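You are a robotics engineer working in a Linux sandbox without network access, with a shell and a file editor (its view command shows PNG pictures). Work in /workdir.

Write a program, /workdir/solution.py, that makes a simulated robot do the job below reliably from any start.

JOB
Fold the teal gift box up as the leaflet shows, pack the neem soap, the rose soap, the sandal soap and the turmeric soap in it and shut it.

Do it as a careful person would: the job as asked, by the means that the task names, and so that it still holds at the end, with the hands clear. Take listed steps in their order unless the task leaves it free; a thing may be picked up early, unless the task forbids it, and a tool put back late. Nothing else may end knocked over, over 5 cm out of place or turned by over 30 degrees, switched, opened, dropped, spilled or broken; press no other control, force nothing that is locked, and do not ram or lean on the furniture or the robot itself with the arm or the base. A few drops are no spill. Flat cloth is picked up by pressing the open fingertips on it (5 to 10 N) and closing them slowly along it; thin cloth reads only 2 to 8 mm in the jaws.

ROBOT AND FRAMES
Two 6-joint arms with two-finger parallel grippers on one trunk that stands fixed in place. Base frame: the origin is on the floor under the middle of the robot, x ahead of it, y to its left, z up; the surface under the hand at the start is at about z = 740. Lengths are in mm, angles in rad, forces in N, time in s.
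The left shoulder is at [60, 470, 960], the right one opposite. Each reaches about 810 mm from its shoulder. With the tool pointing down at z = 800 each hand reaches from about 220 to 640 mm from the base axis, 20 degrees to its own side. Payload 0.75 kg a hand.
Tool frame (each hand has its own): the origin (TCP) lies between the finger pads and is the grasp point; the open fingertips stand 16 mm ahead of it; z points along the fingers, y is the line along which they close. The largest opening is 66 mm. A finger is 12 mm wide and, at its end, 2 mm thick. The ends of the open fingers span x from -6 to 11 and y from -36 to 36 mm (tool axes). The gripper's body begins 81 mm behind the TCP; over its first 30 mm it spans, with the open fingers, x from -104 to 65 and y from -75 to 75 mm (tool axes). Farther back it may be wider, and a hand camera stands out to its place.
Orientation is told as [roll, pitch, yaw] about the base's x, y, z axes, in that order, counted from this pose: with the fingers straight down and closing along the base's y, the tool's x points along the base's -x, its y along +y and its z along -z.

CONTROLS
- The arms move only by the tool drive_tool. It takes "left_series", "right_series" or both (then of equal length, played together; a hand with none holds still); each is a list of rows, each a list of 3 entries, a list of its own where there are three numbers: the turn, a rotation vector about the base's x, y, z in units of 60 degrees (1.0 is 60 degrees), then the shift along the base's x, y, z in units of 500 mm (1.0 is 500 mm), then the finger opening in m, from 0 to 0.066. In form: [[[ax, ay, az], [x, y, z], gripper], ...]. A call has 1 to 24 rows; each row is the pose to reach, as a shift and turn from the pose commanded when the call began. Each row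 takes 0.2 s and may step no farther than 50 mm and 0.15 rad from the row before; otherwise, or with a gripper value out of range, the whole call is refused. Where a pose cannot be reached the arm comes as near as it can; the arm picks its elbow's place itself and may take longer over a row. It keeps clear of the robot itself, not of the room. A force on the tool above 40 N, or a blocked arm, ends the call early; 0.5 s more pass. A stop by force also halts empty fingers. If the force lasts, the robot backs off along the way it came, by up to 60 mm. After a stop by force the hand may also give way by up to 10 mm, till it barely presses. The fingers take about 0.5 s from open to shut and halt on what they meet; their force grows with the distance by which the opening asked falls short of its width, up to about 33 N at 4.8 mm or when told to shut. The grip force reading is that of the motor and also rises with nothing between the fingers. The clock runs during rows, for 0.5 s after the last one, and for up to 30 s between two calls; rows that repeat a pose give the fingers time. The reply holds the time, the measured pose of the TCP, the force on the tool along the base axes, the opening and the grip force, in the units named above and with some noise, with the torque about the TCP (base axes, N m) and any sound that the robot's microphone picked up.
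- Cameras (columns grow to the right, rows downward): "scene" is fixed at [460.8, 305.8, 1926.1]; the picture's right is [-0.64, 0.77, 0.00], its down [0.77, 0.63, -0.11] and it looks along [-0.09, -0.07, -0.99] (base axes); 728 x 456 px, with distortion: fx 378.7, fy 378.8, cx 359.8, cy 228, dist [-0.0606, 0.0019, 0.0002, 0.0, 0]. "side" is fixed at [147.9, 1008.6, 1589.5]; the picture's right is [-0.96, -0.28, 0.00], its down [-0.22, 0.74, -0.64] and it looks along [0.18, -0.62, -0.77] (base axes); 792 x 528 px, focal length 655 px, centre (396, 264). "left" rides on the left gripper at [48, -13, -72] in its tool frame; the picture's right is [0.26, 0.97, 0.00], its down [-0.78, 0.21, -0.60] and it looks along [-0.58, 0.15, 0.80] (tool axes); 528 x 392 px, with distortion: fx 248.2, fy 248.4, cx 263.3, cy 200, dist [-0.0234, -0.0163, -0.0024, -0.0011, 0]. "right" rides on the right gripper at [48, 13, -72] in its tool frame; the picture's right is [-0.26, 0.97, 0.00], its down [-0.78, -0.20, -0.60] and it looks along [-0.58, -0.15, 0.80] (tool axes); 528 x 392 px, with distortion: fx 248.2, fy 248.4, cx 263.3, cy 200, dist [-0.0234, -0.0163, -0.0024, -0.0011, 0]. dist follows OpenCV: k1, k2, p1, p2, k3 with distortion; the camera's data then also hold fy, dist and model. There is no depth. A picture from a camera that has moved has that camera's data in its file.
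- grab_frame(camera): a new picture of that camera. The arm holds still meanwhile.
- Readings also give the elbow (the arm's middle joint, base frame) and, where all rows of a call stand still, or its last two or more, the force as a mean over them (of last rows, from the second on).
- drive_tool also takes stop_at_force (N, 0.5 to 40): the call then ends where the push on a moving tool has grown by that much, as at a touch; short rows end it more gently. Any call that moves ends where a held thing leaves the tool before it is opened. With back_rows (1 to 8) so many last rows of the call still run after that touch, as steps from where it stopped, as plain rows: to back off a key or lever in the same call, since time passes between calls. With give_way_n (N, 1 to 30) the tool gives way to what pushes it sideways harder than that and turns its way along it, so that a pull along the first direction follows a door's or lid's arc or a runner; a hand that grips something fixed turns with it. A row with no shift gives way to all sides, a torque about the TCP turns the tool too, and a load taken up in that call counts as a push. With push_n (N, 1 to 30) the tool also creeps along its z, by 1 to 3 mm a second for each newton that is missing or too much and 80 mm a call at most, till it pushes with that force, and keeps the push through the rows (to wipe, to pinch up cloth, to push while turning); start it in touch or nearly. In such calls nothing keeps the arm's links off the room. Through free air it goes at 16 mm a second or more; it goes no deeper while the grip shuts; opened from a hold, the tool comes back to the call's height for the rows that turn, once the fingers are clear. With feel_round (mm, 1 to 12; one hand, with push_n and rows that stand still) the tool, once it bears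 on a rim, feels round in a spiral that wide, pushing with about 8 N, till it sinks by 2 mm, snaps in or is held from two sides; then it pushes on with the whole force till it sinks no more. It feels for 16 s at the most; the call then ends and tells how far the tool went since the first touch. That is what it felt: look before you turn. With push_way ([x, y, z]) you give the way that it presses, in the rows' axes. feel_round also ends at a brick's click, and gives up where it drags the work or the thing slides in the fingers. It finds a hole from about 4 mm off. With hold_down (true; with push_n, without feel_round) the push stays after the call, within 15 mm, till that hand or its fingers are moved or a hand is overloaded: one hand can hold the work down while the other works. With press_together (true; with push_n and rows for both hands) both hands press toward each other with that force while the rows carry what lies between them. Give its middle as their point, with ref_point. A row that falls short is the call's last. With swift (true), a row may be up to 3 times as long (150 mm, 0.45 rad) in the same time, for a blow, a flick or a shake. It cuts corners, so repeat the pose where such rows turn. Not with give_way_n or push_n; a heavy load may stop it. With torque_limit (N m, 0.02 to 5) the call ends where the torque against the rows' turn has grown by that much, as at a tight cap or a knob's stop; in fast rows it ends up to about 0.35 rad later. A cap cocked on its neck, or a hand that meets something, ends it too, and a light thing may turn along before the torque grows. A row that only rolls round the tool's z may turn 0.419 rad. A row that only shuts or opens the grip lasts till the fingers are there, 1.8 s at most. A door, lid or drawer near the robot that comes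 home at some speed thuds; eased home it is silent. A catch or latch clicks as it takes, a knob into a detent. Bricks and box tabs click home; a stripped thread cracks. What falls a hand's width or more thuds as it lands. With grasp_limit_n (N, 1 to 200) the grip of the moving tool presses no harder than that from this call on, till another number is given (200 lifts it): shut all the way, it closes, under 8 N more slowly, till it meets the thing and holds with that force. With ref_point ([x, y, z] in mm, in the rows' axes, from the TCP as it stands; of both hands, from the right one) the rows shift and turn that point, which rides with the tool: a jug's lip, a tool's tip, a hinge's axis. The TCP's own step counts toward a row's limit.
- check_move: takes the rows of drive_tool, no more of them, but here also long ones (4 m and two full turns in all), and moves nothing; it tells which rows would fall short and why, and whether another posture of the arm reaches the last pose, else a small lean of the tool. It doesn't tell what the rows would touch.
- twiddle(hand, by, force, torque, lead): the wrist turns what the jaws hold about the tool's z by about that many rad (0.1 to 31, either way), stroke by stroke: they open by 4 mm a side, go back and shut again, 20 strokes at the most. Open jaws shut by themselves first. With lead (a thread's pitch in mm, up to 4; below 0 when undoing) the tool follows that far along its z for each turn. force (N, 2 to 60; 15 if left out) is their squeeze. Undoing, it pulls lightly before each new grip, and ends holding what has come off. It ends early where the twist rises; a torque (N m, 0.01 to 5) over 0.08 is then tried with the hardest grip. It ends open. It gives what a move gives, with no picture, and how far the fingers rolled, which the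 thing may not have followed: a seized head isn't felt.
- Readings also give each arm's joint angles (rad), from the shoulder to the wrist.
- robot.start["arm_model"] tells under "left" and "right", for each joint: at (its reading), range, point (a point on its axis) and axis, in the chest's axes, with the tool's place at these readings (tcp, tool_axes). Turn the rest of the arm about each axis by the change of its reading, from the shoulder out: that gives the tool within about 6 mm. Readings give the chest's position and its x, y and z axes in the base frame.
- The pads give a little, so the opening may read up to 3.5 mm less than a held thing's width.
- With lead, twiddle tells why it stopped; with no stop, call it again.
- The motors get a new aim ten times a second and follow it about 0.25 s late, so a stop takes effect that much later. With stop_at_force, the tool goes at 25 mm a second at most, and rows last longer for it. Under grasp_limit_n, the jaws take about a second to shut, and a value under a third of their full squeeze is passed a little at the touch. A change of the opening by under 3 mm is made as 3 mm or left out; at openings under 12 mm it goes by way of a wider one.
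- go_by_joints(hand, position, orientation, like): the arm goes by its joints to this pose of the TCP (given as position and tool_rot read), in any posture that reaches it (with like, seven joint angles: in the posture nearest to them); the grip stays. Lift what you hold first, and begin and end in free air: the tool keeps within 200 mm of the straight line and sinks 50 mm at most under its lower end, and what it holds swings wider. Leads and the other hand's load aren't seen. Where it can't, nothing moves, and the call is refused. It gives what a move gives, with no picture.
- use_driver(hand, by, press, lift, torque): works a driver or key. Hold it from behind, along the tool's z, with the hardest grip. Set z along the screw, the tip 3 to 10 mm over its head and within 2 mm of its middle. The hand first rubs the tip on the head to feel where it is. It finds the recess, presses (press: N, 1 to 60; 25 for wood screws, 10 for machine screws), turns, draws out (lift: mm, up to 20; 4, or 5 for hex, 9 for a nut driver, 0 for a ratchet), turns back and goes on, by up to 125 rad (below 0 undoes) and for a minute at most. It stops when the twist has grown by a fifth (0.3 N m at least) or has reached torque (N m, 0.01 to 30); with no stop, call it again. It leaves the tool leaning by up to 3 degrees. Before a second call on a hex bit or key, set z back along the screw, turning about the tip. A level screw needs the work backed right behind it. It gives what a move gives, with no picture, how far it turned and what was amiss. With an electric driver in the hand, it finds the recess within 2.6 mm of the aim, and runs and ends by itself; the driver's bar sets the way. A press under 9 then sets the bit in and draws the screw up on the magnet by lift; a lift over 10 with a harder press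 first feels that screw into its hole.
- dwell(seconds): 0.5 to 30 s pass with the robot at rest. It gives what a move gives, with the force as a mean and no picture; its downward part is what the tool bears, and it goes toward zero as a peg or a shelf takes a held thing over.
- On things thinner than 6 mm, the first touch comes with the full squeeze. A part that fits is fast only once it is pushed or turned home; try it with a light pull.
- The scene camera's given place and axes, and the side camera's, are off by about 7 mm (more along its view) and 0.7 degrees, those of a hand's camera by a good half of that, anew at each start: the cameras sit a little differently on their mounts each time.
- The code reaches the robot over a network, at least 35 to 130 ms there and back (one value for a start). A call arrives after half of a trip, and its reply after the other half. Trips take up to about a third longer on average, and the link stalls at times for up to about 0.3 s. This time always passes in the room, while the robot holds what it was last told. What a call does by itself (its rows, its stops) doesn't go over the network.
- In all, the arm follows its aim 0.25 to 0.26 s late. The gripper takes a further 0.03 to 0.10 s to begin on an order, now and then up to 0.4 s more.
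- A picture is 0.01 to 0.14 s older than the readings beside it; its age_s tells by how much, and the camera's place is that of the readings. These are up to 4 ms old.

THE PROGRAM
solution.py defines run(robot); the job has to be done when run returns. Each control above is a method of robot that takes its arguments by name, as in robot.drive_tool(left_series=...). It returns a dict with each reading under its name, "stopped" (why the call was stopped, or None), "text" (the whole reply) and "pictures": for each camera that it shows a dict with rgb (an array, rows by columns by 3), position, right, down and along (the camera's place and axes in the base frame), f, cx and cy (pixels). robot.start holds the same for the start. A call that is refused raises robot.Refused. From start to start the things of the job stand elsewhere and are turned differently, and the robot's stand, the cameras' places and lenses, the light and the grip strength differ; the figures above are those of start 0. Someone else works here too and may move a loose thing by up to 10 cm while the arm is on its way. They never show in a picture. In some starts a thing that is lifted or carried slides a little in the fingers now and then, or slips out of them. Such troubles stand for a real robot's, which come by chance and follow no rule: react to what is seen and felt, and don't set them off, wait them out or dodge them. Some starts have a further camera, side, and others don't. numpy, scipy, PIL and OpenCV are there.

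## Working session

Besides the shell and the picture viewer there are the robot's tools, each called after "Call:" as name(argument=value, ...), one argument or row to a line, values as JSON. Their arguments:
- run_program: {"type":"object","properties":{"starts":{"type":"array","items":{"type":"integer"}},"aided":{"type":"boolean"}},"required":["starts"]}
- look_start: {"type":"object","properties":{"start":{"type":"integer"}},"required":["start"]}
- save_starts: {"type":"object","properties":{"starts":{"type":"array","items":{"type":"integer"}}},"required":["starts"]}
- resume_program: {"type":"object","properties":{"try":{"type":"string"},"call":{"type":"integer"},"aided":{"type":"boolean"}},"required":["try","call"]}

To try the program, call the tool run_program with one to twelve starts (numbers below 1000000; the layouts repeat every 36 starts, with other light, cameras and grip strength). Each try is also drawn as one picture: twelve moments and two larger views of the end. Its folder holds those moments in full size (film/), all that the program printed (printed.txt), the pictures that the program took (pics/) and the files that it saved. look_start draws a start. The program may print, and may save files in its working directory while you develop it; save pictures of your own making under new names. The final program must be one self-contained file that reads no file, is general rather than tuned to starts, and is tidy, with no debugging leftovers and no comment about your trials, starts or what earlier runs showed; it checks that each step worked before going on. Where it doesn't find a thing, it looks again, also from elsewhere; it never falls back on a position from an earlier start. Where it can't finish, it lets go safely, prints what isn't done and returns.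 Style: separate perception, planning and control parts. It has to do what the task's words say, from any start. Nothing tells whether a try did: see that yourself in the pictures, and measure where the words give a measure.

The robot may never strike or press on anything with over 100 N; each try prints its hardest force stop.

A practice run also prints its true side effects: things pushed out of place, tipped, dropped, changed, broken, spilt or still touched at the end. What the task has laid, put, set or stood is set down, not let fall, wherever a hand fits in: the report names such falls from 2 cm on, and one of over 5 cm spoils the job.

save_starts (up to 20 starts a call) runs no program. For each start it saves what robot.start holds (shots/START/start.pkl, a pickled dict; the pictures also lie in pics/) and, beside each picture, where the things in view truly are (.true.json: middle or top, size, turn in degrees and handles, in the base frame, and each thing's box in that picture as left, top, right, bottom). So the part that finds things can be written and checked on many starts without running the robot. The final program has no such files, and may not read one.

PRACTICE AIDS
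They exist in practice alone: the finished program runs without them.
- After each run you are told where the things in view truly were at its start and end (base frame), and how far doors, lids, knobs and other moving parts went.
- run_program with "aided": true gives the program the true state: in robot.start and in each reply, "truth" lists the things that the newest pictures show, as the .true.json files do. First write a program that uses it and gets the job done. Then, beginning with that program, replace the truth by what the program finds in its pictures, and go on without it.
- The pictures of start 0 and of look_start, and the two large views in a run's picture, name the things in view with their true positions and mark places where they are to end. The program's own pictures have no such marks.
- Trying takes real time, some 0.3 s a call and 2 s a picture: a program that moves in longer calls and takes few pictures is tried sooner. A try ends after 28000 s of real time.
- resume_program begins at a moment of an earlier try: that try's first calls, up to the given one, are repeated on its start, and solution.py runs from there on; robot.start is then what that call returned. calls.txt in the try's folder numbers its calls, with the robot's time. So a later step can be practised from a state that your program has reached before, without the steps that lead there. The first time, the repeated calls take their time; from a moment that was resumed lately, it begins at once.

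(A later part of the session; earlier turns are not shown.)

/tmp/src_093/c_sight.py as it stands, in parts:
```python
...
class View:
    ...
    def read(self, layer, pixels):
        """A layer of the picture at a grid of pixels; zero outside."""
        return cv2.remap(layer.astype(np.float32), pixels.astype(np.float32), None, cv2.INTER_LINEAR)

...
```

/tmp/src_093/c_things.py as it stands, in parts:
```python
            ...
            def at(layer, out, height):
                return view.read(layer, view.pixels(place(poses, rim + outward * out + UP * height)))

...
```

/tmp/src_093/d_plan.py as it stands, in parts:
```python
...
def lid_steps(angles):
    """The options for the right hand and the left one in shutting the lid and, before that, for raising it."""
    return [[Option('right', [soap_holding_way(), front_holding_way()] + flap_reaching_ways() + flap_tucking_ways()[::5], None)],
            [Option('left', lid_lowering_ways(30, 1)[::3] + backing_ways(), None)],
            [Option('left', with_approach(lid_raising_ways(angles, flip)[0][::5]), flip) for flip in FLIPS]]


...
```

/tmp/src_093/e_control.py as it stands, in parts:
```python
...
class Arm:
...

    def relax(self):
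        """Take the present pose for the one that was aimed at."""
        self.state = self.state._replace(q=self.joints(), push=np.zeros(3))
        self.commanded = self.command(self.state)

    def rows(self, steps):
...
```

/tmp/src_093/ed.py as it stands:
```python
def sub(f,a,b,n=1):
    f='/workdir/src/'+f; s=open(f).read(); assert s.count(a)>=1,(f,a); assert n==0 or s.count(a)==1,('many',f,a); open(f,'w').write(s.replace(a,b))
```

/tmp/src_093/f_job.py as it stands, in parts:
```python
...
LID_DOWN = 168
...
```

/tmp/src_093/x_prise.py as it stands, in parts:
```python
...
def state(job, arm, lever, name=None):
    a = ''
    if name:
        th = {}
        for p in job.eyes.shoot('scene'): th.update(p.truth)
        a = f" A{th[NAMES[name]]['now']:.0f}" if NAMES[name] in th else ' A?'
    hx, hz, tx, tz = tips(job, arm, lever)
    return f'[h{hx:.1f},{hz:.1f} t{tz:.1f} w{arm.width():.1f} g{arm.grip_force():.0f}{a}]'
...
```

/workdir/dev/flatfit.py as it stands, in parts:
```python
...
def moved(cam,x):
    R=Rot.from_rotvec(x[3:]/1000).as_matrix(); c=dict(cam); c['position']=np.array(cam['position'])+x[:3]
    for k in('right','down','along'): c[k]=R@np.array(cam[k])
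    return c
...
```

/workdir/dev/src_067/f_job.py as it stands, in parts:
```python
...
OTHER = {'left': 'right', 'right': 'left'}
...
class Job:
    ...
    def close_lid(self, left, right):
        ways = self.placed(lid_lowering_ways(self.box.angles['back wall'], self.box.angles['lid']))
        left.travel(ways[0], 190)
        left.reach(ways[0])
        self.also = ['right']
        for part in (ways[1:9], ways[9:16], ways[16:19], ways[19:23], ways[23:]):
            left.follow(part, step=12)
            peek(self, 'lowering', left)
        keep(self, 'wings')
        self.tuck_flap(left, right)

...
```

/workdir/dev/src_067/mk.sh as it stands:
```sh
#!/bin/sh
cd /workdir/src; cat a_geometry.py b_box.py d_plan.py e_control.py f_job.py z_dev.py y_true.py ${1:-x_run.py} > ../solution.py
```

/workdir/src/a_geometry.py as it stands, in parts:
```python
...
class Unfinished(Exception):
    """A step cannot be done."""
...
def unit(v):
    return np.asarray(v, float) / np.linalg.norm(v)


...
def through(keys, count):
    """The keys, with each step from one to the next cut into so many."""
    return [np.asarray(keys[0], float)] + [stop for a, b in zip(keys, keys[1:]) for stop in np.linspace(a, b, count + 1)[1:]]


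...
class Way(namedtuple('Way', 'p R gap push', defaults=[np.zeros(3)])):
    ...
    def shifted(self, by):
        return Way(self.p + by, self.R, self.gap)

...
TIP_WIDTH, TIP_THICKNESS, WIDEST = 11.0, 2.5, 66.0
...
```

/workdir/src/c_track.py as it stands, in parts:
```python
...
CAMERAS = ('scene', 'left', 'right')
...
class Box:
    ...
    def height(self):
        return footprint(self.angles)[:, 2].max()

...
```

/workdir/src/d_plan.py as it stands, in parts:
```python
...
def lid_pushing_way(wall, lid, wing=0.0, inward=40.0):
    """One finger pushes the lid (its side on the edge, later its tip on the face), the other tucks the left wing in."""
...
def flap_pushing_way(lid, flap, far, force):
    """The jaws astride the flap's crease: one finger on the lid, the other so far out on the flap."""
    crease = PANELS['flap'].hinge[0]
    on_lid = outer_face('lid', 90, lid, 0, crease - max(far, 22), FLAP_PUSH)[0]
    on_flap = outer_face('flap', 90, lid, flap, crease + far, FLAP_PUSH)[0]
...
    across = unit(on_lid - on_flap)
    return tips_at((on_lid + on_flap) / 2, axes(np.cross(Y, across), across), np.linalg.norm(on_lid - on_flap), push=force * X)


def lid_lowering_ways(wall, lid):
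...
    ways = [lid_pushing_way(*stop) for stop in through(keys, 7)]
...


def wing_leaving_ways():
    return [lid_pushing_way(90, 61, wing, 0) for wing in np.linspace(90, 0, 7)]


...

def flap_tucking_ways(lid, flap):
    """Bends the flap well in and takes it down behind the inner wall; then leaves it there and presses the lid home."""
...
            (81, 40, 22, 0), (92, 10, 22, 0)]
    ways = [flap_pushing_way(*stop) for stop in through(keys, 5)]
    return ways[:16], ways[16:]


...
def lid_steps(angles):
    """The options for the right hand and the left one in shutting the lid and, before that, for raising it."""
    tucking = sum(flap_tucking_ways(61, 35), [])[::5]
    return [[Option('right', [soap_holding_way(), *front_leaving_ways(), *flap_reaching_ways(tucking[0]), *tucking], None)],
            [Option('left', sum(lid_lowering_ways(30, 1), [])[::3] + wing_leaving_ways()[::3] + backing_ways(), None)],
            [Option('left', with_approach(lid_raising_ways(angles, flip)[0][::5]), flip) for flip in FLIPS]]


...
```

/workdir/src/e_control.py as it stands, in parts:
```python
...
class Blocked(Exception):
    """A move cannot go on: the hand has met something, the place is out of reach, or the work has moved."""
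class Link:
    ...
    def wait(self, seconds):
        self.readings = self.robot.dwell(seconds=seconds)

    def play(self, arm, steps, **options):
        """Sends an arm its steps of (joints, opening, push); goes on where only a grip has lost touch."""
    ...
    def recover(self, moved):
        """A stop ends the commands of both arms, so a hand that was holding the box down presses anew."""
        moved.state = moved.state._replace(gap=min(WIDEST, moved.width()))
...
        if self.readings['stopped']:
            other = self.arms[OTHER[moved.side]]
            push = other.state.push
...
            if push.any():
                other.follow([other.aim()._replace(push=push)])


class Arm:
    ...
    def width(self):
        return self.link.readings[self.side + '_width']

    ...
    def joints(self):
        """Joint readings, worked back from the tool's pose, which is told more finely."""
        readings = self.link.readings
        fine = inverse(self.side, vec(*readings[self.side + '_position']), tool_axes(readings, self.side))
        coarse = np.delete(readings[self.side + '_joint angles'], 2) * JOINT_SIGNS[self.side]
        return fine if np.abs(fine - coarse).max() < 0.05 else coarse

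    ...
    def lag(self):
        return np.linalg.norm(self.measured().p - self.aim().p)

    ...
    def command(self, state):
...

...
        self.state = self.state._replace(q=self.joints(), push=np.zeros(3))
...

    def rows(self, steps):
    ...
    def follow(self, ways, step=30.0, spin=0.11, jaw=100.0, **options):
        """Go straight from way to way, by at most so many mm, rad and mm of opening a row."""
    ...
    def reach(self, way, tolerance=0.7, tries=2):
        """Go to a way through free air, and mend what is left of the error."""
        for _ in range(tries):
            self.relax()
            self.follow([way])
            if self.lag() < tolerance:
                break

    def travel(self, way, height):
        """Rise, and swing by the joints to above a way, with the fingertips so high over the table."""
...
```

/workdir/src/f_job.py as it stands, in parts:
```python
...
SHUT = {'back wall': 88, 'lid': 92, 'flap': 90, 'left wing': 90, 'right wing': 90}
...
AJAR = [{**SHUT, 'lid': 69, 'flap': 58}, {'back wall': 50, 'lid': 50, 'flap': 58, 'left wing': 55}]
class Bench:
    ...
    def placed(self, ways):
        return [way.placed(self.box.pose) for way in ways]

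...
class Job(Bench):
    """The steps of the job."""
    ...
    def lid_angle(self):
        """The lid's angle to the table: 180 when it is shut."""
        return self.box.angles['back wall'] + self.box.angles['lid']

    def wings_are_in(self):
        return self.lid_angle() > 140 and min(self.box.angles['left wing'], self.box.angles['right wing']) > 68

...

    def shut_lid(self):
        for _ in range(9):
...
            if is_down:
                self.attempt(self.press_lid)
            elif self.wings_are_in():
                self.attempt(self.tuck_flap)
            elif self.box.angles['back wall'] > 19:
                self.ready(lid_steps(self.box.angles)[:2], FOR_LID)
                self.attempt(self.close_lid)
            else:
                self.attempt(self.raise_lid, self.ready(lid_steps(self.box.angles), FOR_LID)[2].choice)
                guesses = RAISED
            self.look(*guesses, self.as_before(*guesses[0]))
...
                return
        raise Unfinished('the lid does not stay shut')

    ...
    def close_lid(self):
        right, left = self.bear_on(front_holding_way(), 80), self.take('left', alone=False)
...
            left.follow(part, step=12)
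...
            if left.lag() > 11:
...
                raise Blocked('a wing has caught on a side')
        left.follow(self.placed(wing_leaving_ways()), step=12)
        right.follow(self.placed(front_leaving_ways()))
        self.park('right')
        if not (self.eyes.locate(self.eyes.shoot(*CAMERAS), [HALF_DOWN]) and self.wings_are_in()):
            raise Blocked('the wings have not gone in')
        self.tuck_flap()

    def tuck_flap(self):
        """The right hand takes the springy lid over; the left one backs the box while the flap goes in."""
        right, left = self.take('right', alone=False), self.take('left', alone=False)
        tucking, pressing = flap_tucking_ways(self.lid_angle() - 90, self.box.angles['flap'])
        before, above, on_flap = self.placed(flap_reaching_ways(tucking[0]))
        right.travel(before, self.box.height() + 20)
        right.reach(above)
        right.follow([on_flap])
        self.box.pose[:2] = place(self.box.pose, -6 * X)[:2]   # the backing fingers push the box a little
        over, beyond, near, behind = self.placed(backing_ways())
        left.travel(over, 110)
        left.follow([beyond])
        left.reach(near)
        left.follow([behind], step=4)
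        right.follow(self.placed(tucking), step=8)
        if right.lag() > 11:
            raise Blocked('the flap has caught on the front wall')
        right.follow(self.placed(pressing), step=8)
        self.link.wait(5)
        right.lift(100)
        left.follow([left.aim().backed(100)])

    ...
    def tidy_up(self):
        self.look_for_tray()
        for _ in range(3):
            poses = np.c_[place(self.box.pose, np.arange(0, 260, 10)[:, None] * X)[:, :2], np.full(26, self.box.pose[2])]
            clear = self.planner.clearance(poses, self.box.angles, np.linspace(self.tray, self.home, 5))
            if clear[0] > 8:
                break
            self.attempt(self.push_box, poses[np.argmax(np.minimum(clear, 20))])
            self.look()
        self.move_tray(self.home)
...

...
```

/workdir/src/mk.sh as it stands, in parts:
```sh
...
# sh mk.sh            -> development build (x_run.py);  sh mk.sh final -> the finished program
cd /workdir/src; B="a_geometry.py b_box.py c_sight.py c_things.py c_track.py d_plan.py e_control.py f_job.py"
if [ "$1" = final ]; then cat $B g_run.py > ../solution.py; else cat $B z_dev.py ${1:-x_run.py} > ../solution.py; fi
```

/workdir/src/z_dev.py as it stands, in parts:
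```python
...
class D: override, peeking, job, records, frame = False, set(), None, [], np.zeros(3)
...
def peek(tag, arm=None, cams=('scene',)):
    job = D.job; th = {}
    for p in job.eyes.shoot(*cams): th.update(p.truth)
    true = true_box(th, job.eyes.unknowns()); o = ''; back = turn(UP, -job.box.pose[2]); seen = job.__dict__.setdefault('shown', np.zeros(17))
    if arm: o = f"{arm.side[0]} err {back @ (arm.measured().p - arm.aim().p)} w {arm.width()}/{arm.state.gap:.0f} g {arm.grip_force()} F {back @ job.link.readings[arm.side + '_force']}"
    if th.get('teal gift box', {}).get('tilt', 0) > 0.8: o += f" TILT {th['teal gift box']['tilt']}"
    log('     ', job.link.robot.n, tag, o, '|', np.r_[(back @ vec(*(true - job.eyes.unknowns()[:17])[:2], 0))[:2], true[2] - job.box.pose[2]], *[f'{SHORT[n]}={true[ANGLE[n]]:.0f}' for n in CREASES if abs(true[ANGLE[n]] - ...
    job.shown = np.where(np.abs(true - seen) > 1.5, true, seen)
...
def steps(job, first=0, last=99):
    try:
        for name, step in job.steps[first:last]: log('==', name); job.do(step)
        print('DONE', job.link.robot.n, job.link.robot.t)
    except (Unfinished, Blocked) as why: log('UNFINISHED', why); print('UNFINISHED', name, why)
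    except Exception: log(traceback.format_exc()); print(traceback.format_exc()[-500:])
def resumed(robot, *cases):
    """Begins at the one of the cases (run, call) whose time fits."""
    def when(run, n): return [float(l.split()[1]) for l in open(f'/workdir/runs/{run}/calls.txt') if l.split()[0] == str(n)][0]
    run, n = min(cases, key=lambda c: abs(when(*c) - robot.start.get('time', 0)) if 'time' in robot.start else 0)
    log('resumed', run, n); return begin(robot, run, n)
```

```bash
cd /workdir/src
PYTHONPATH=. python3 - <<'EOF'
from ed import sub
s=open('d_plan.py').read()
a=s.index("def lid_lowering_ways(wall, lid):"); b=s.index("def wing_leaving_ways():")
s=s[:a]+'''def lid_lowering_ways(wall, lid):
    """In parts: comes behind the lid, brings it just beyond upright, pushes the left wing in while that is
    still above the side, and takes the wings down. The lid's own crease gives a little as the back wall rises."""
    beyond = max(110 - lid / 8, wall + lid + 2)
    bent = lid + min(20, 0.35 * (beyond - wall - lid))
    keys = [(wall, lid, 0, np.interp(wall + lid, (66, 96), (55, 0))), (beyond - bent, bent, 0, 0), (beyond - bent, bent, 106, 0),
            (90, np.clip(lid + 12, 41, 61), 106, 0), (90, 61, 106, 0)]
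    ways = [lid_pushing_way(*stop) for stop in through(keys, 7)]
    return [[ways[0].shifted(X * 38)], ways[:8], ways[8:15], ways[15:22], ways[22:]]


'''+s[b:]
open('d_plan.py','w').write(s)
sub('d_plan.py', "lid_lowering_ways(30, 1)[::3]", "sum(lid_lowering_ways(30, 1), [])[::3]")
sub('d_plan.py', '''    across = unit(on_lid - on_flap)
''', '''    on_lid[2] = max(on_lid[2], on_flap[2] + 0.09 * (on_lid - on_flap)[0])   # leaning the other way would overstretch the arm
    across = unit(on_lid - on_flap)
''')
sub('d_plan.py', '''def flap_tucking_ways(lid):''', '''def flap_tucking_ways(lid, flap):''')
sub('d_plan.py', '''    lid = np.clip(lid, 63, 72)
    keys = [(lid, 50, 30, 0), (0.6 * lid + 21, 118, 30, 3.5), (73, 118, 29, 3.5), (80, 100, 18, 2), (81, 40, 22, 0), (92, 10, 22, 0)]
''', '''    lid, flap = np.clip(lid, 63, 72), np.clip(flap + 5, 20, 50)
    keys = [(lid, flap, 30, 0), (0.6 * lid + 21, 118, 30, 3.5), (73, 118, 29, 3.5), (80, 100, 17, 2),
            (81, 40, 22, 0), (92, 10, 22, 0)]
''')
sub('d_plan.py', "flap_tucking_ways(61)", "flap_tucking_ways(61, 35)")
sub('f_job.py', "flap_tucking_ways(self.lid_angle() - 90)", "flap_tucking_ways(self.lid_angle() - 90, self.box.angles['flap'])")
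sub('f_job.py', '''        ways = self.placed(lid_lowering_ways(self.box.angles['back wall'], self.box.angles['lid']))
        left.travel(ways[0], max(190, self.box.height() + 15))
        left.reach(ways[0])
        left.follow(ways[1:], step=12)
        if left.lag() > 11:
            left.follow(ways[::-1])
            raise Blocked('a wing has caught on a side')
''', '''        taken, *parts = map(self.placed, lid_lowering_ways(self.box.angles['back wall'], self.box.angles['lid']))
        left.travel(taken[0], max(190, self.box.height() + 15))
        left.reach(taken[0])
        for part in parts:
            left.follow(part, step=12)
            taken += part
            if left.lag() > 11:
                left.follow(taken[::-1])
                raise Blocked('a wing has caught on a side')
''')
sub('f_job.py', '''            is_down, guesses = self.lid_angle() > LID_DOWN, [SHUT, *AJAR]
''', '''            is_down, guesses = self.lid_is_down(), [SHUT, *AJAR]
''')
sub('f_job.py', '''            if is_down and self.lid_angle() > LID_DOWN:
''', '''            if is_down and self.lid_is_down():
''')
sub('f_job.py', '''    def shut_lid(self):
''', '''    def lid_is_down(self, least=168):
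        return self.lid_angle() > least and self.wings_are_in() and self.box.angles['flap'] > 60

    def shut_lid(self):
''')
sub('f_job.py', "        if self.lid_angle() < LID_DOWN - 4:\n            raise Unfinished('the lid has come open')", "        if not self.lid_is_down(164):\n            raise Unfinished('the lid is not down')")
sub('f_job.py', "LID_DOWN = 168\n", "")
sub('e_control.py', '''        moved.state = moved.state._replace(gap=min(WIDEST, moved.width()))
        moved.relax()
        if self.readings['stopped']:
            other = self.arms[OTHER[moved.side]]
            push = other.state.push
            other.relax()
''', '''        moved.state = moved.state._replace(gap=min(WIDEST, moved.width()))
        moved.relax(slack=bool(self.readings['stopped']))
        if self.readings['stopped']:
            other = self.arms[OTHER[moved.side]]
            push = other.state.push
            other.relax(slack=True)
''')
sub('e_control.py', '''    def relax(self):
        """Take the present pose for the one that was aimed at."""
        self.state = self.state._replace(q=self.joints(), push=np.zeros(3))
        self.commanded = self.command(self.state)
''', '''    def relax(self, slack=False):
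        """Take the present pose for the one that was aimed at; slack joints stand in the middle of their play."""
        self.state = self.state._replace(q=self.joints(), push=np.zeros(3))
        self.commanded = self.command(self.state._replace(heading=np.zeros(6)) if slack else self.state)
''')
EOF
cat > x_lid.py <<'EOF'
TRIES = [0]
plain_tuck = Job.tuck_flap
def tuck_flap(self):
    TRIES[0] += 1
    if TRIES[0] == 1:
        left = self.arms['left']
        left.follow(self.placed([lid_pushing_way(90, l, 0, 0) for l in (68, 75, 82)]), step=12); self.link.wait(5); peek('pushed', left, CAMERAS)
        raise Blocked('on purpose')
    plain_tuck(self)
Job.tuck_flap = tuck_flap
D.peeking = {'tuck_flap', 'close_lid'}
ROUNDS = [0]
plain_look = Job.look
def look(self, *g):
    plain_look(self, *g); ROUNDS[0] += 1
    if ROUNDS[0] >= 4: raise Unfinished('enough')
Job.look = look
def run(robot):
    job = resumed(robot, ('096_start25', 665), ('096_start27', 692), ('096_start18', 641))
    steps(job, 6, 7)
EOF
sh mk.sh final; python3 mock.py 33; sh mk.sh x_lid.py
```

```text
MOCK blocked close_lid a wing has caught on a side [360.  40.  90.]
33 450 1160 head 1247 0.47 carry_soap T680,-200 s340,80,4 P B B c370,-50,30 P B B c350,0,90 T T c340,-60,95 P B B R c350,-10,112 P B B B c340,-10,72 P B P B c310,0,90 T460,-200 c360,40,90 R p360,150,90 T375,-87 ok
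```

```bash
cd /workdir; ls; ls runs | tail -15; wc -l src/*.py solution.py; cat src/mk.sh; cat src/x_lid.py
```

```text
camlib.py
dev
mont.py
pics
runs
shots
solution.py
src
start0
096_start20
096_start21
096_start23
096_start24
096_start25
096_start26
096_start27
096_start3
096_start5
096_start9
097_start25
098_start27
099_start27
100_start27
101_start27
   211 src/a_geometry.py
    72 src/b_box.py
   273 src/c_sight.py
   109 src/c_things.py
   110 src/c_track.py
   460 src/d_plan.py
   223 src/e_control.py
     2 src/ed.py
   561 src/f_job.py
    12 src/g_run.py
    77 src/mock.py
    20 src/x_lid.py
    31 src/x_prise.py
     4 src/x_roll.py
     2 src/x_run.py
    27 src/x_stop.py
   144 src/z_dev.py
  2183 solution.py
  4521 total
#!/bin/sh
# sh mk.sh            -> development build (x_run.py);  sh mk.sh final -> the finished program
cd /workdir/src; B="a_geometry.py b_box.py c_sight.py c_things.py c_track.py d_plan.py e_control.py f_job.py"
if [ "$1" = final ]; then cat $B g_run.py > ../solution.py; else cat $B z_dev.py ${1:-x_run.py} > ../solution.py; fi
TRIES = [0]
plain_tuck = Job.tuck_flap
def tuck_flap(self):
    TRIES[0] += 1
    if TRIES[0] == 1:
        left = self.arms['left']
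        left.follow(self.placed([lid_pushing_way(90, l, 0, 0) for l in (68, 75, 82)]), step=12); self.link.wait(5); peek('pushed', left, CAMERAS)
        raise Blocked('on purpose')
    plain_tuck(self)
Job.tuck_flap = tuck_flap
D.peeking = {'tuck_flap', 'close_lid'}
ROUNDS = [0]
plain_look = Job.look
def look(self, *g):
    plain_look(self, *g); ROUNDS[0] += 1
    if ROUNDS[0] >= 4: raise Unfinished('enough')
Job.look = look
def run(robot):
    job = resumed(robot, ('096_start25', 665), ('096_start27', 692), ('096_start18', 641))
    steps(job, 6, 7)
```

```bash
cd /workdir; cat src/g_run.py; cat src/z_dev.py
```

```text
def run(robot):
    job = Job(robot)
    for number, (_, step) in enumerate(job.steps):
        try:
            job.do(step)
        except (Unfinished, robot.Refused) as why:
            print(f'Not done ({why}):', ', '.join(name for name, _ in job.steps[number:]))
            job.free_hands()
            return
    print('The box is folded, packed and shut.')


# ---- development only
import os, pickle, time, traceback
np.set_printoptions(linewidth=220, suppress=True, precision=0)
NAMES = {n: 'teal gift box ' + n.replace('wing', 'lid wing').replace('flap', 'lid flap') for n in CREASES}
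SHORT = {n: ''.join(w[0] for w in n.split()) for n in CREASES}
class D: override, peeking, job, records, frame = False, set(), None, [], np.zeros(3)
def log(*a):
    with open('log.txt', 'a') as f: print(*[round(float(x), 1) if isinstance(x, (float, np.floating)) else x for x in a], file=f)
class Counting:
    before = spy = None
    def __init__(s, robot): s.robot, s.n, s.start, s.t, s.Refused = robot, 0, robot.start, 0, robot.Refused
    def __getattr__(s, name):
        def call(**kw):
            r = getattr(s.robot, name)(**kw); s.n += 1
            if name == 'grab_frame': s.last = r
            else:
                s.t = r['time']; t = [l for l in r['text'].split('\n') if any(w in l.lower() for w in ('heard', 'reach', 'leant', 'struck'))]
                if r['stopped'] and s.before:
                    held = [k for k in ('left', 'right') if k + '_series' not in kw and D.job.arms[k].state.push.any()]
                    if held: log('   stop', s.n, r['stopped'][:60], 'holder F', np.int32(s.before[held[0] + '_force']), '->', np.int32(r[held[0] + '_force'])); s.spy = held[0]
                elif s.spy: log('   again', s.n, [k[0] + str(len(v)) for k, v in kw.items() if 'series' in k], np.int32(r[s.spy + '_force'])); s.spy = None
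                s.before = r
                if t or (r['stopped'] and 'left the tool' not in r['stopped']): log('  !!', s.n, [k[0] for k in kw if 'series' in k], (r['stopped'] or '')[:70], str(t)[:100], *[np.int32(r[k[:-6] + 'force']) for k in kw if 'series' in k])
            return r
        return call
def true_box(th, x):
    """Pose and angles from the truth, nan where not in view."""
    out = np.full(17, np.nan)
    for n, f in NAMES.items():
        if f in th: out[ANGLE[n]] = th[f]['now']
    if 'teal gift box' in th:
        b = th['teal gift box']; yaw = x[2] + (b['yaw'] + 90 - x[2] + 180) % 360 - 180; num = den = 0
        for n in ('left side', 'right side', 'front wall', 'back wall'):
            if NAMES[n] in th:
                a = np.cross(PANELS[n].outward, UP) @ turn(UP, yaw).T; t = vec(*th[NAMES[n]]['axis']); c = np.cross(a, t * np.sign(a @ t))[2]; num += np.degrees(c); den += 1
        out[:3] = *b['centre'][:2], yaw + (num / den if den else 0)
        out[:3] += D.frame; out[:2] += np.radians(D.frame[2]) * vec(40 - out[1], out[0] - 345)
    return out
class TracedEyes(Eyes):
    def shoot(s, *cameras):
        out = []
        for c in cameras:
            p = Eyes.shoot(s, c)[0]; p.n, p.truth = s.robot.n, {t['name']: t for t in s.robot.last.get('truth') or []}; out.append(p)
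        return out
    def adopt(s, fit): s.fit = fit; return Eyes.adopt(s, fit)
    def report(s, kind, pictures, before, guesses, ok, t0):
        th = {}
        for p in pictures[-3:]: th.update(p.truth)
        x = s.fit.x; true = true_box(th, x); e = x[:17] - true
        D.records.append(dict(kind=kind, pics=[(p.n, p.camera) for p in pictures], before=before, guesses=guesses, after=x, true=true, th=th, ok=ok))
        pickle.dump((s.mounts, D.records), open('records.pkl', 'wb'))
        show = [n for n in CREASES if abs(x[ANGLE[n]] - before[ANGLE[n]]) > 4 or abs(e[ANGLE[n]]) > 5 or any(n in g for g in guesses)]
        with np.printoptions(precision=1):
            log(s.robot.n, f't{s.robot.t:.0f}', kind, np.int32(x[:3]), 'e', e[:3], f'{s.fit.agreeing}/{s.fit.contradicted}', '' if ok else 'UNSOUND',
                *[f"{SHORT[n]}={x[ANGLE[n]]:.0f}" + ('' if np.isnan(true[ANGLE[n]]) else f"({true[ANGLE[n]]:.0f})") for n in show], f'{time.process_time() - t0:.1f}s')
        if D.override and kind == 'look' and th:
            if np.nanmax(np.abs(np.r_[e[:3], 0]) / (3.5, 3.5, 1.5, 1)) > 1 and D.job.fine: s.box.pose = true[:3].copy(); log('   OVERRIDE pose')
            for n in CREASES:
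                if abs(e[ANGLE[n]]) > 7 or not ok and not np.isnan(true[ANGLE[n]]): s.box.angles[n] = true[ANGLE[n]]; log('   OVERRIDE', n)
            return True
        return ok
    def calibrate(s, pictures, search=False):
        b, t0 = s.unknowns(), time.process_time(); ok = s.report('cal', pictures, b, [], Eyes.calibrate(s, pictures, search), t0)
        if len(pictures) > 3: log('   errors', s.errors)
        D.job.fine = len(pictures) > 10
        if D.job.fine: D.frame = D.frame + (D.records[-1]['after'][:3] - D.records[-1]['true'][:3]); D.job.fine = list(D.frame)
        return ok
    def locate(s, pictures, guesses):
        b, t0 = s.unknowns(), time.process_time(); return s.report('look', pictures, b, guesses, Eyes.locate(s, pictures, guesses), t0)
    def box_is_in_place(s, pictures):
        ok = Eyes.box_is_in_place(s, pictures)
        if not ok: x = s.unknowns(); log('   hover', s.robot.n, f'MOVED {true_box(pictures[0].truth, x)[:3] - x[:3]}')
        return ok
def peek(tag, arm=None, cams=('scene',)):
    job = D.job; th = {}
    for p in job.eyes.shoot(*cams): th.update(p.truth)
    true = true_box(th, job.eyes.unknowns()); o = ''; back = turn(UP, -job.box.pose[2]); seen = job.__dict__.setdefault('shown', np.zeros(17))
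    if arm: o = f"{arm.side[0]} err {back @ (arm.measured().p - arm.aim().p)} w {arm.width()}/{arm.state.gap:.0f} g {arm.grip_force()} F {back @ job.link.readings[arm.side + '_force']}"
    if th.get('teal gift box', {}).get('tilt', 0) > 0.8: o += f" TILT {th['teal gift box']['tilt']}"
    log('     ', job.link.robot.n, tag, o, '|', np.r_[(back @ vec(*(true - job.eyes.unknowns()[:17])[:2], 0))[:2], true[2] - job.box.pose[2]], *[f'{SHORT[n]}={true[ANGLE[n]]:.0f}' for n in CREASES if abs(true[ANGLE[n]] - seen[ANGLE[n]]) > 1.5])
    job.shown = np.where(np.abs(true - seen) > 1.5, true, seen)
STACK = []
def traced(cls, name, brief=None):
    plain = getattr(cls, name)
    def wrapper(s, *a, **k):
        if brief: log(' ', name, *brief(s, *a, **k))
        STACK.append(name)
        try: return plain(s, *a, **k)
        except Blocked as why: log('   blocked in', name, str(why)[:50]) if brief else 0; raise
        finally: STACK.pop()
    setattr(cls, name, wrapper)
for name in ('turn_ears', 'roll_front', 'raise_wall', 'lock_front', 'close_lid', 'raise_lid', 'tuck_flap', 'free_hands', 'press_lid'): traced(Job, name, lambda s, *a: [])
for name in ('slide', 'carry', 'push_box', 'slide_tray'): traced(Job, name, lambda s, g: [np.array(g).ravel()])
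for name in ('prise', 'bend'): traced(Job, name, lambda s, arm, lever, *a: [arm.side, lever.hinge[:2], lever.flip])
traced(Job, 'carry_soap', lambda s, n, *a: [n])
def after(cls, name, then):
    plain = getattr(cls, name)
    def wrapper(s, *a, **k): r = plain(s, *a, **k); then(s, r, *a); return r
    setattr(cls, name, wrapper)
def followed(arm, r, *a):
    if STACK and STACK[-1] in D.peeking and sys._getframe(2).f_code.co_name == STACK[-1]: peek(f'L{sys._getframe(2).f_lineno}', arm, CAMERAS)
import sys
after(Arm, 'follow', followed)
after(Arm, 'slide_down', lambda s, r, f: D.peeking and peek('slid', s))
after(Arm, 'pinch', lambda s, r, f: log('   pinch', s.width(), s.grip_force()))
after(Arm, 'press_flat', lambda s, r, w: log('   touch', s.side, s.flaws.shoulder[2] - D.job.eyes.flaws(s.side).shoulder[2], 'err', np.round(s.measured().p - w.p, 1).tolist()))
after(Lever, 'prising', lambda s, r, b, t, w, p: log('   slack', w - s.depth - b))
after(Link, 'wait', lambda s, r, t: STACK[-1:] in (['prise'], ['bend']) and log('   widths', *[f'{a.width()}/{a.state.gap:.0f} g{a.grip_force()} F{np.linalg.norm(r0[k + "_force"]):.0f}' for r0 in [s.readings] for k, a in s.arms.items() if a.state.push.any()]))
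def seen_tray(s, r):
    th = {k: v for p in s.pictures[-3:] for k, v in p.truth.items()}; t = th.get('guest soap tray')
    log('  tray', s.tray, t and s.tray - (*t['centre'][:2], s.tray[2] - (s.tray[2] - t['yaw'] + 90) % 180 + 90))
after(Job, 'look_for_tray', seen_tray)
def seen_soap(s, r, name):
    th = {k: v for p in s.pictures[-3:] for k, v in p.truth.items()}; t = th.get(name)
    log('  ', name, r, 'in box', (turn(UP, -s.box.pose[2]) @ (r - s.box.pose))[:2], t and ('e', r - (*t['centre'][:2], r[2] - (r[2] - t['yaw'] + 90) % 180 + 90), t['centre'][2], t['tilt']))
after(Job, 'look_for_soap', seen_soap)
def keep(job, *_):
    arms = {k: {f: tuple(v) if f == 'state' else v.__dict__ if f == 'flaws' else v for f, v in a.__dict__.items() if f != 'link'} for k, a in job.arms.items()}
    job.kept[job.link.robot.n] = pickle.dumps((arms, job.box.pose, job.box.angles, job.eyes.errors, job.eyes.mounts, job.tray, job.home, job.watching, job.fine, job.eyes.worked))
    pickle.dump((job.kept, job.planner and job.planner.room.__dict__), open('kept.pkl', 'wb'))
after(Job, 'look', keep); after(Job, 'calibrate', keep)
def begin(robot, source=None, n=None):
    job = D.job = Job.__new__(Job); job.kept, job.fine = {}, False
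    if source and 'pictures' not in robot.start or source and len(robot.start['pictures']) < 3: robot.start['pictures'] = pickle.load(open('/workdir/shots/0/start.pkl', 'rb'))['pictures']
    Job.__init__(job, Counting(robot)); job.eyes.__class__ = TracedEyes
    if source:
        kept, room = pickle.load(open(f'/workdir/runs/{source}/kept.pkl', 'rb')); job.link.robot.n = n
        arms, job.box.pose, job.box.angles, job.eyes.errors, job.eyes.mounts, job.tray, job.home, job.watching, job.fine, job.eyes.worked = pickle.loads(kept[n])
        D.frame = np.array(job.fine or np.zeros(3)); job.planner = Planner(Room.__new__(Room)); job.planner.room.__dict__.update(room)
        for k, d in arms.items(): job.arms[k].__dict__.update(d); job.arms[k].state = Arm.State(*d['state']); job.arms[k].flaws = Flaws(k); job.arms[k].flaws.__dict__.update(d['flaws'])
    return job
def steps(job, first=0, last=99):
    try:
        for name, step in job.steps[first:last]: log('==', name); job.do(step)
        print('DONE', job.link.robot.n, job.link.robot.t)
    except (Unfinished, Blocked) as why: log('UNFINISHED', why); print('UNFINISHED', name, why)
    except Exception: log(traceback.format_exc()); print(traceback.format_exc()[-500:])
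def resumed(robot, *cases):
    """Begins at the one of the cases (run, call) whose time fits."""
    def when(run, n): return [float(l.split()[1]) for l in open(f'/workdir/runs/{run}/calls.txt') if l.split()[0] == str(n)][0]
    run, n = min(cases, key=lambda c: abs(when(*c) - robot.start.get('time', 0)) if 'time' in robot.start else 0)
    log('resumed', run, n); return begin(robot, run, n)
```

```bash
cd /workdir; sed -n 1,290p src/f_job.py
```

```text
# ======================================================================================
# The job
# ======================================================================================

EARS = {'right': ('right front ear', 'left front ear'), 'left': ('right back ear', 'left back ear')}
# Poses of the box that suit the stages of the work.
FOR_BLANK, FOR_RIGHT_SIDE, FOR_FRONT, FOR_SOAPS = vec(345, 40, 0), vec(355, -25, 25), vec(345, -30, 95), vec(335, -10, 85)
FOR_RIGHT_WING, FOR_LEFT_WING, FOR_LID = vec(340, -10, 112), vec(345, -5, 72), vec(330, 30, 90)
ROLLED = {'front wall': 86, 'wall top': 72, 'inner wall': 105}
LOCKED = {'front wall': 90, 'wall top': 90, 'inner wall': 89}
SPRUNG = [{'front wall': 46, 'wall top': 60, 'inner wall': angle} for angle in (5, 25, 45)]
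SHUT = {'back wall': 88, 'lid': 92, 'flap': 90, 'left wing': 90, 'right wing': 90}
RAISED = [{'back wall': 28, 'lid': 2, 'flap': 48}, {'back wall': 14, 'lid': 20, 'flap': 48}]
HALF_DOWN = {**SHUT, 'back wall': 90, 'lid': 61, 'flap': 50}
AJAR = [{**SHUT, 'lid': 69, 'flap': 58}, {'back wall': 50, 'lid': 50, 'flap': 58, 'left wing': 55}]


class Bench:
    """What all steps of the job share: looking, keeping the arms out of each other's way, and moving things about."""

    def __init__(self, robot):
        self.link, self.eyes = Link(robot), Eyes(robot)
        self.arms, self.box = self.link.arms, self.eyes.box
        self.watching = {}   # the arms that are out of the way, and the point that each one looks at
        self.pictures = self.planner = self.tray = None

    # ---- The arms

    def take(self, side, alone=True):
        """The arm for a move; the other one gets out of its way."""
        if alone and OTHER[side] not in self.watching:
            self.park(OTHER[side])
        self.watching.pop(side, None)
        return self.arms[side]

    def park(self, *sides):
        target = self.box.middle()
        for side in sides:
            if side not in self.watching or np.linalg.norm(self.watching[side] - target) > 70:
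                self.arms[side].get_to(watching_way(*PARKING[side], target), max(170, self.box.height() + 20))
                self.watching[side] = target

    def attempt(self, move, *arguments):
        """Makes a move; where that is broken off, the hands let go and draw back."""
        try:
            move(*arguments)
            return True
        except Blocked:
            self.free_hands()
            return False

    def free_hands(self):
        """The hands let go; one that holds the box down stays till the other is out of the way."""
        for side in sorted(self.arms.keys() - self.watching.keys(), key=lambda side: self.arms[side].state.push.any()):
            arm = self.arms[side]
            if arm.state.push.any():
                with suppress(Blocked):
                    self.park(OTHER[side])
                with suppress(Blocked):
                    arm.rock_off()
            arm.draw_back(min(WIDEST, arm.width() + 14), 60)

    def placed(self, ways):
        return [way.placed(self.box.pose) for way in ways]

    def hover(self, arm, way, height):
        """Brings a hand over a way, and sees that the box is still where it was."""
        arm.travel(way.placed(self.box.pose), max(height, self.box.height() + 15))
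        if not self.eyes.box_is_in_place(self.eyes.shoot('scene')):
            raise Blocked('the box has been moved')

    def grip(self, arm, way, force, gap=30):
        self.hover(arm, way.opened(gap).backed(APPROACH), 70)
        arm.reach(way.opened(gap).placed(self.box.pose))
        arm.pinch(force)
        if not CARD / 2 < arm.width() < 2 * CARD:
            raise Blocked('the card is not between the fingers')

    def hold(self, option):
        arm = self.take(option.side, alone=False)
        self.hover(arm, option.ways[0], 80)
        arm.press_flat(option.ways[0].placed(self.box.pose))
        return arm

    # ---- Looking

    def look(self, *guesses):
        """Finds the box anew, with the hands that hold nothing out of the way; from other places where that fails."""
        free = [side for side, arm in self.arms.items() if not arm.state.push.any()]
        self.park(*free)
        self.pictures = self.eyes.shoot('scene', *free)
        for x, y, height in LOOKOUTS:
            if self.eyes.locate(self.pictures, guesses or [{}]):
                return
            self.free_hands()
            self.pictures = self.pictures_from({side: [watching_way(x, sign(side) * y, height, self.box.middle())]
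                                                for side in self.arms})
        raise Unfinished('the box is not to be seen')

    def as_before(self, *names):
        return {name: self.box.angles[name] for name in names}

    def pictures_from(self, views):
        """Pictures of each hand from its ways, and then of all cameras with the arms out of the way."""
        pictures = []
        for side, ways in views.items():
            for way in ways:
                self.take(side).get_to(way, way.p[2] - TABLE - TIP[2])
                self.link.wait(0.5)
                pictures += self.eyes.shoot(side)
        self.park(*self.arms)
        self.link.wait(0.5)
        return pictures + self.eyes.shoot(*CAMERAS)

    def calibrate(self, views):
        for attempt in range(3):
            self.pictures = self.pictures_from(views)
            if self.eyes.calibrate(self.pictures[-len(CAMERAS):], search=attempt or not views) and self.eyes.calibrate(self.pictures):
                for side, arm in self.arms.items():
                    arm.flaws = self.eyes.flaws(side)
                return
        raise Unfinished('the flat blank is not to be seen')

    def look_for_tray(self):
        for x, y, height in LOOKOUTS:
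            self.tray, clearness = find_tray(self.eyes.views(self.pictures))
            if clearness > 0.2:
                return
            self.pictures = self.pictures_from({'right': [watching_way(x, -y, height, vec(500, -300))]})
        raise Unfinished('the tray is not to be seen')

    # ---- Moving the box and the tray

    def ready(self, steps, usual, angles=(), also_clear_of=()):
        """An option for each of the steps; the box is moved first where that is needed."""
        trays = [self.tray, *also_clear_of]
        for ease, room in ((0.09, 4), (0.06, 0), (0.04, 0), (0.04, 0), (0.02, -5)):
            shape = {**self.box.angles, **dict(angles)}
            chosen = [self.planner.choose(options, self.box.pose, ease) for options in steps]
            if None not in chosen and self.planner.clearance(self.box.pose, shape, trays)[0] > room:
                return chosen
            by_side = max(self.box.angles['left side'], self.box.angles['right side']) > 55
            goal = self.planner.box_place(steps, shape, trays, usual if by_side else self.box.pose, turnable=by_side)
            if np.linalg.norm((goal - self.box.pose) * (1, 1, 3)) > 7:
                self.attempt(self.carry if by_side else self.slide, goal)
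                self.look()
        raise Unfinished('the box cannot be brought within reach')

    def slide(self, goal):
        """Drags the flat blank under a pressing finger."""
        options = [Option(side, [holding_way(u, v, 0, flip, 7)], None)
                   for side in SHOULDER for flip in FLIPS for u, v in ((40, 0), (40, 50), (40, -50))]
        option = max(options, key=lambda option: min(0.15, self.planner.comfort(option, [self.box.pose, goal]).min()))
        self.take(option.side)
        arm = self.hold(option)
        arm.follow([option.ways[0].placed(goal)], step=12)
        self.box.pose = goal
        arm.lift()

    def carry(self, goal):
        """Moves the box over the table by one of its sides."""
        option, path = self.planner.carrying(self.box, goal, [self.tray])
        arm = self.take(option.side)
        self.grip(arm, option.ways[0], 25)
        arm.follow([option.ways[0].placed(pose) for pose in path], step=15, spin=0.07)
        self.box.pose = path[-1]
        arm.let_go()

    def move_tray(self, goal, sideways_first=False):
        for _ in range(4):
            if np.linalg.norm((goal - self.tray)[:2]) < 18:
                return
            self.attempt(self.slide_tray, [vec(self.tray[0], *goal[1:])] * sideways_first + [goal])
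            self.look()
            self.look_for_tray()
        raise Unfinished('the tray cannot be moved')

    def slide_tray(self, stops):
        """Drags the tray under a finger that presses on its floor, between the soaps."""
        soaps = [find_soap(self.eyes.views(self.pictures), name, TRAY_FLOOR) for name in SOAP_HUES]
        offset = free_spot(self.tray, [pose for pose, clearness in soaps if clearness.max() > SOAP_SEEN])
        yaw = np.degrees(np.arctan2(*(self.tray[:2] - SHOULDER['right'][:2])[::-1]))
        ways = [tray_way(pose + offset, yaw) for a, b in zip([self.tray, *stops], stops) for pose in np.linspace(a, b, 6)]
        arm = self.take('right')
        arm.travel(ways[0], 70)
        arm.press_flat(ways[0])
        arm.follow(ways[1:], step=12)
        arm.lift()


class Job(Bench):
    """The steps of the job."""

    def __init__(self, robot):
        super().__init__(robot)
        self.home = None
        self.steps = [('clearing the work place', self.get_ready), ('folding the sides up', self.fold_sides),
                      ('folding the ears in', self.fold_ears), ('locking the front wall', self.fold_front),
                      ('folding the wings and the flap', self.fold_lid_edges), ('packing the soaps', self.pack_soaps),
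                      ('shutting the lid', self.shut_lid), ('putting the tray back', self.tidy_up)]

    def do(self, step):
        """Does a step, and takes it up again where an arm is held up between its moves."""
        for again in range(3):
            if again and self.planner:
                self.attempt(self.look, self.as_before(*self.eyes.worked))
            if self.attempt(step):
                return
        raise Unfinished('an arm is blocked')

    # ---- Getting ready

    def get_ready(self):
        self.calibrate({})
        self.calibrate({'right': [watching_way(x, y, height, self.box.middle())
                                  for x, y, height in ((400, -220, 200), (480, -110, 150), (290, -60, 150))]})
        self.planner = Planner(Room(self.eyes.views(self.pictures)[-len(CAMERAS)]))
        self.look_for_tray()
        self.home = self.tray.copy() if self.home is None else self.home
        flat, usual = self.box.angles, vec(*FOR_BLANK[:2], self.box.pose[2])
        sides_up = {**flat, 'left side': 90, 'right side': 90}
        boxes = [(usual, flat), (FOR_RIGHT_SIDE, flat)] + [(pose, sides_up) for pose in np.linspace(FOR_RIGHT_SIDE, FOR_FRONT, 6)]
        self.move_tray(self.planner.tray_place(self.tray, boxes, 35, 690), sideways_first=True)
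        goal = self.planner.box_place([lever_options('left side', 'left')], flat, [self.tray], usual, turnable=False)
        for _ in range(3):
            if np.linalg.norm((goal - self.box.pose)[:2]) > 30:
                self.attempt(self.slide, vec(*goal[:2], self.box.pose[2]))
                self.look()
        self.calibrate({side: calibrating_ways(side) for side in self.arms})

    # ---- Panels that lie flat

    def angle(self, name):
        return self.box.angles[name] + (self.box.angles['wall top'] if name == 'inner wall' else 0)

    def fold(self, name, side, usual, least, beyond):
        """Creases a panel beyond upright, till it stands at the least angle by itself."""
        crease = 'wall top' if name == 'inner wall' else name
        for stroke in range(14):
            if self.angle(name) >= least:
                return
            lever = self.ready([lever_options(name, side)], usual, {name: 90})[0].choice
            arm, angle = self.take(side), self.angle(name)
            if angle < 11:
                self.attempt(self.prise, arm, lever, angle, (-2.4, -2.9, -2.0)[stroke % 3], lever.pull + stroke // 2 % 4)
            else:
                least -= 4 * (angle > 0.85 * least)   # a further stroke would gain little
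                self.attempt(self.bend, arm, lever, angle, beyond)
            ears = [ear for ear in CREASES if PANELS[ear].parent == name]
            self.look(self.as_before(crease, *ears))
        raise Unfinished(f'the {name} does not stay up')

    def land(self, arm, way):
        self.hover(arm, way, 65)
        arm.press_flat(way.placed(self.box.pose))

    def leave(self, arm, lever, behind, tilt):
        """Frees the panel while the heel still holds the card; rocks the heel off it, for it may have dug in; and rises."""
        arm.state = arm.state._replace(gap=arm.width())
        arm.follow(self.placed([lever.way(behind, tilt, WIDEST, press=9)]), jaw=8)
        arm.follow(self.placed([lever.way(behind, share * tilt, WIDEST, height)
                                for share, height in ((1, 0), (0.75, 0), (0.5, 0), (0.5, 3), (0.5, 25), (0.3, 60))]), step=20)

    def prise(self, arm, lever, angle, tilt, pull):
        """Pinches a flat panel lightly between heel and edge, the toe on the table, and tips it up."""
        behind, tilt = lever.close, tilt * (angle < 4)
        span = lever.depth + behind
        self.land(arm, lever.way(behind, 0, span + 4))
        arm.follow(self.placed([lever.way(behind, tilt, span + 4)] * 2 + [lever.way(behind, tilt, span).opened(span - 10)] * 4),
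                   grasp_limit_n=lever.squeeze)
        if arm.width() < span - 8.5:   # the toe has slipped over the edge
            return self.leave(arm, lever, behind, 0)
        arm.follow(self.placed(lever.prising(behind, tilt, arm.width(), pull)))
        self.link.wait(4)
        self.leave(arm, lever, behind, 47)

    def bend(self, arm, lever, angle, goal):
        behind = min(0.78 * lever.depth, WIDEST - 5 - lever.depth * cos(angle))
        self.land(arm, lever.way(behind, 0, WIDEST - 1))
        for ways, force in zip(lever.bending(behind, angle, goal), (7, 12, 16)):
            arm.follow(self.placed(ways), jaw=4, grasp_limit_n=force)
            if arm.width() > arm.state.gap + 4:   # the panel's edge has jammed on the toe
                break
        self.link.wait(9 if goal > 120 else 6)   # card takes its set slowly
        self.leave(arm, lever, behind, lever.TILT)

    def fold_sides(self):
        self.fold('left side', 'left', self.box.pose, 85, 153)
```

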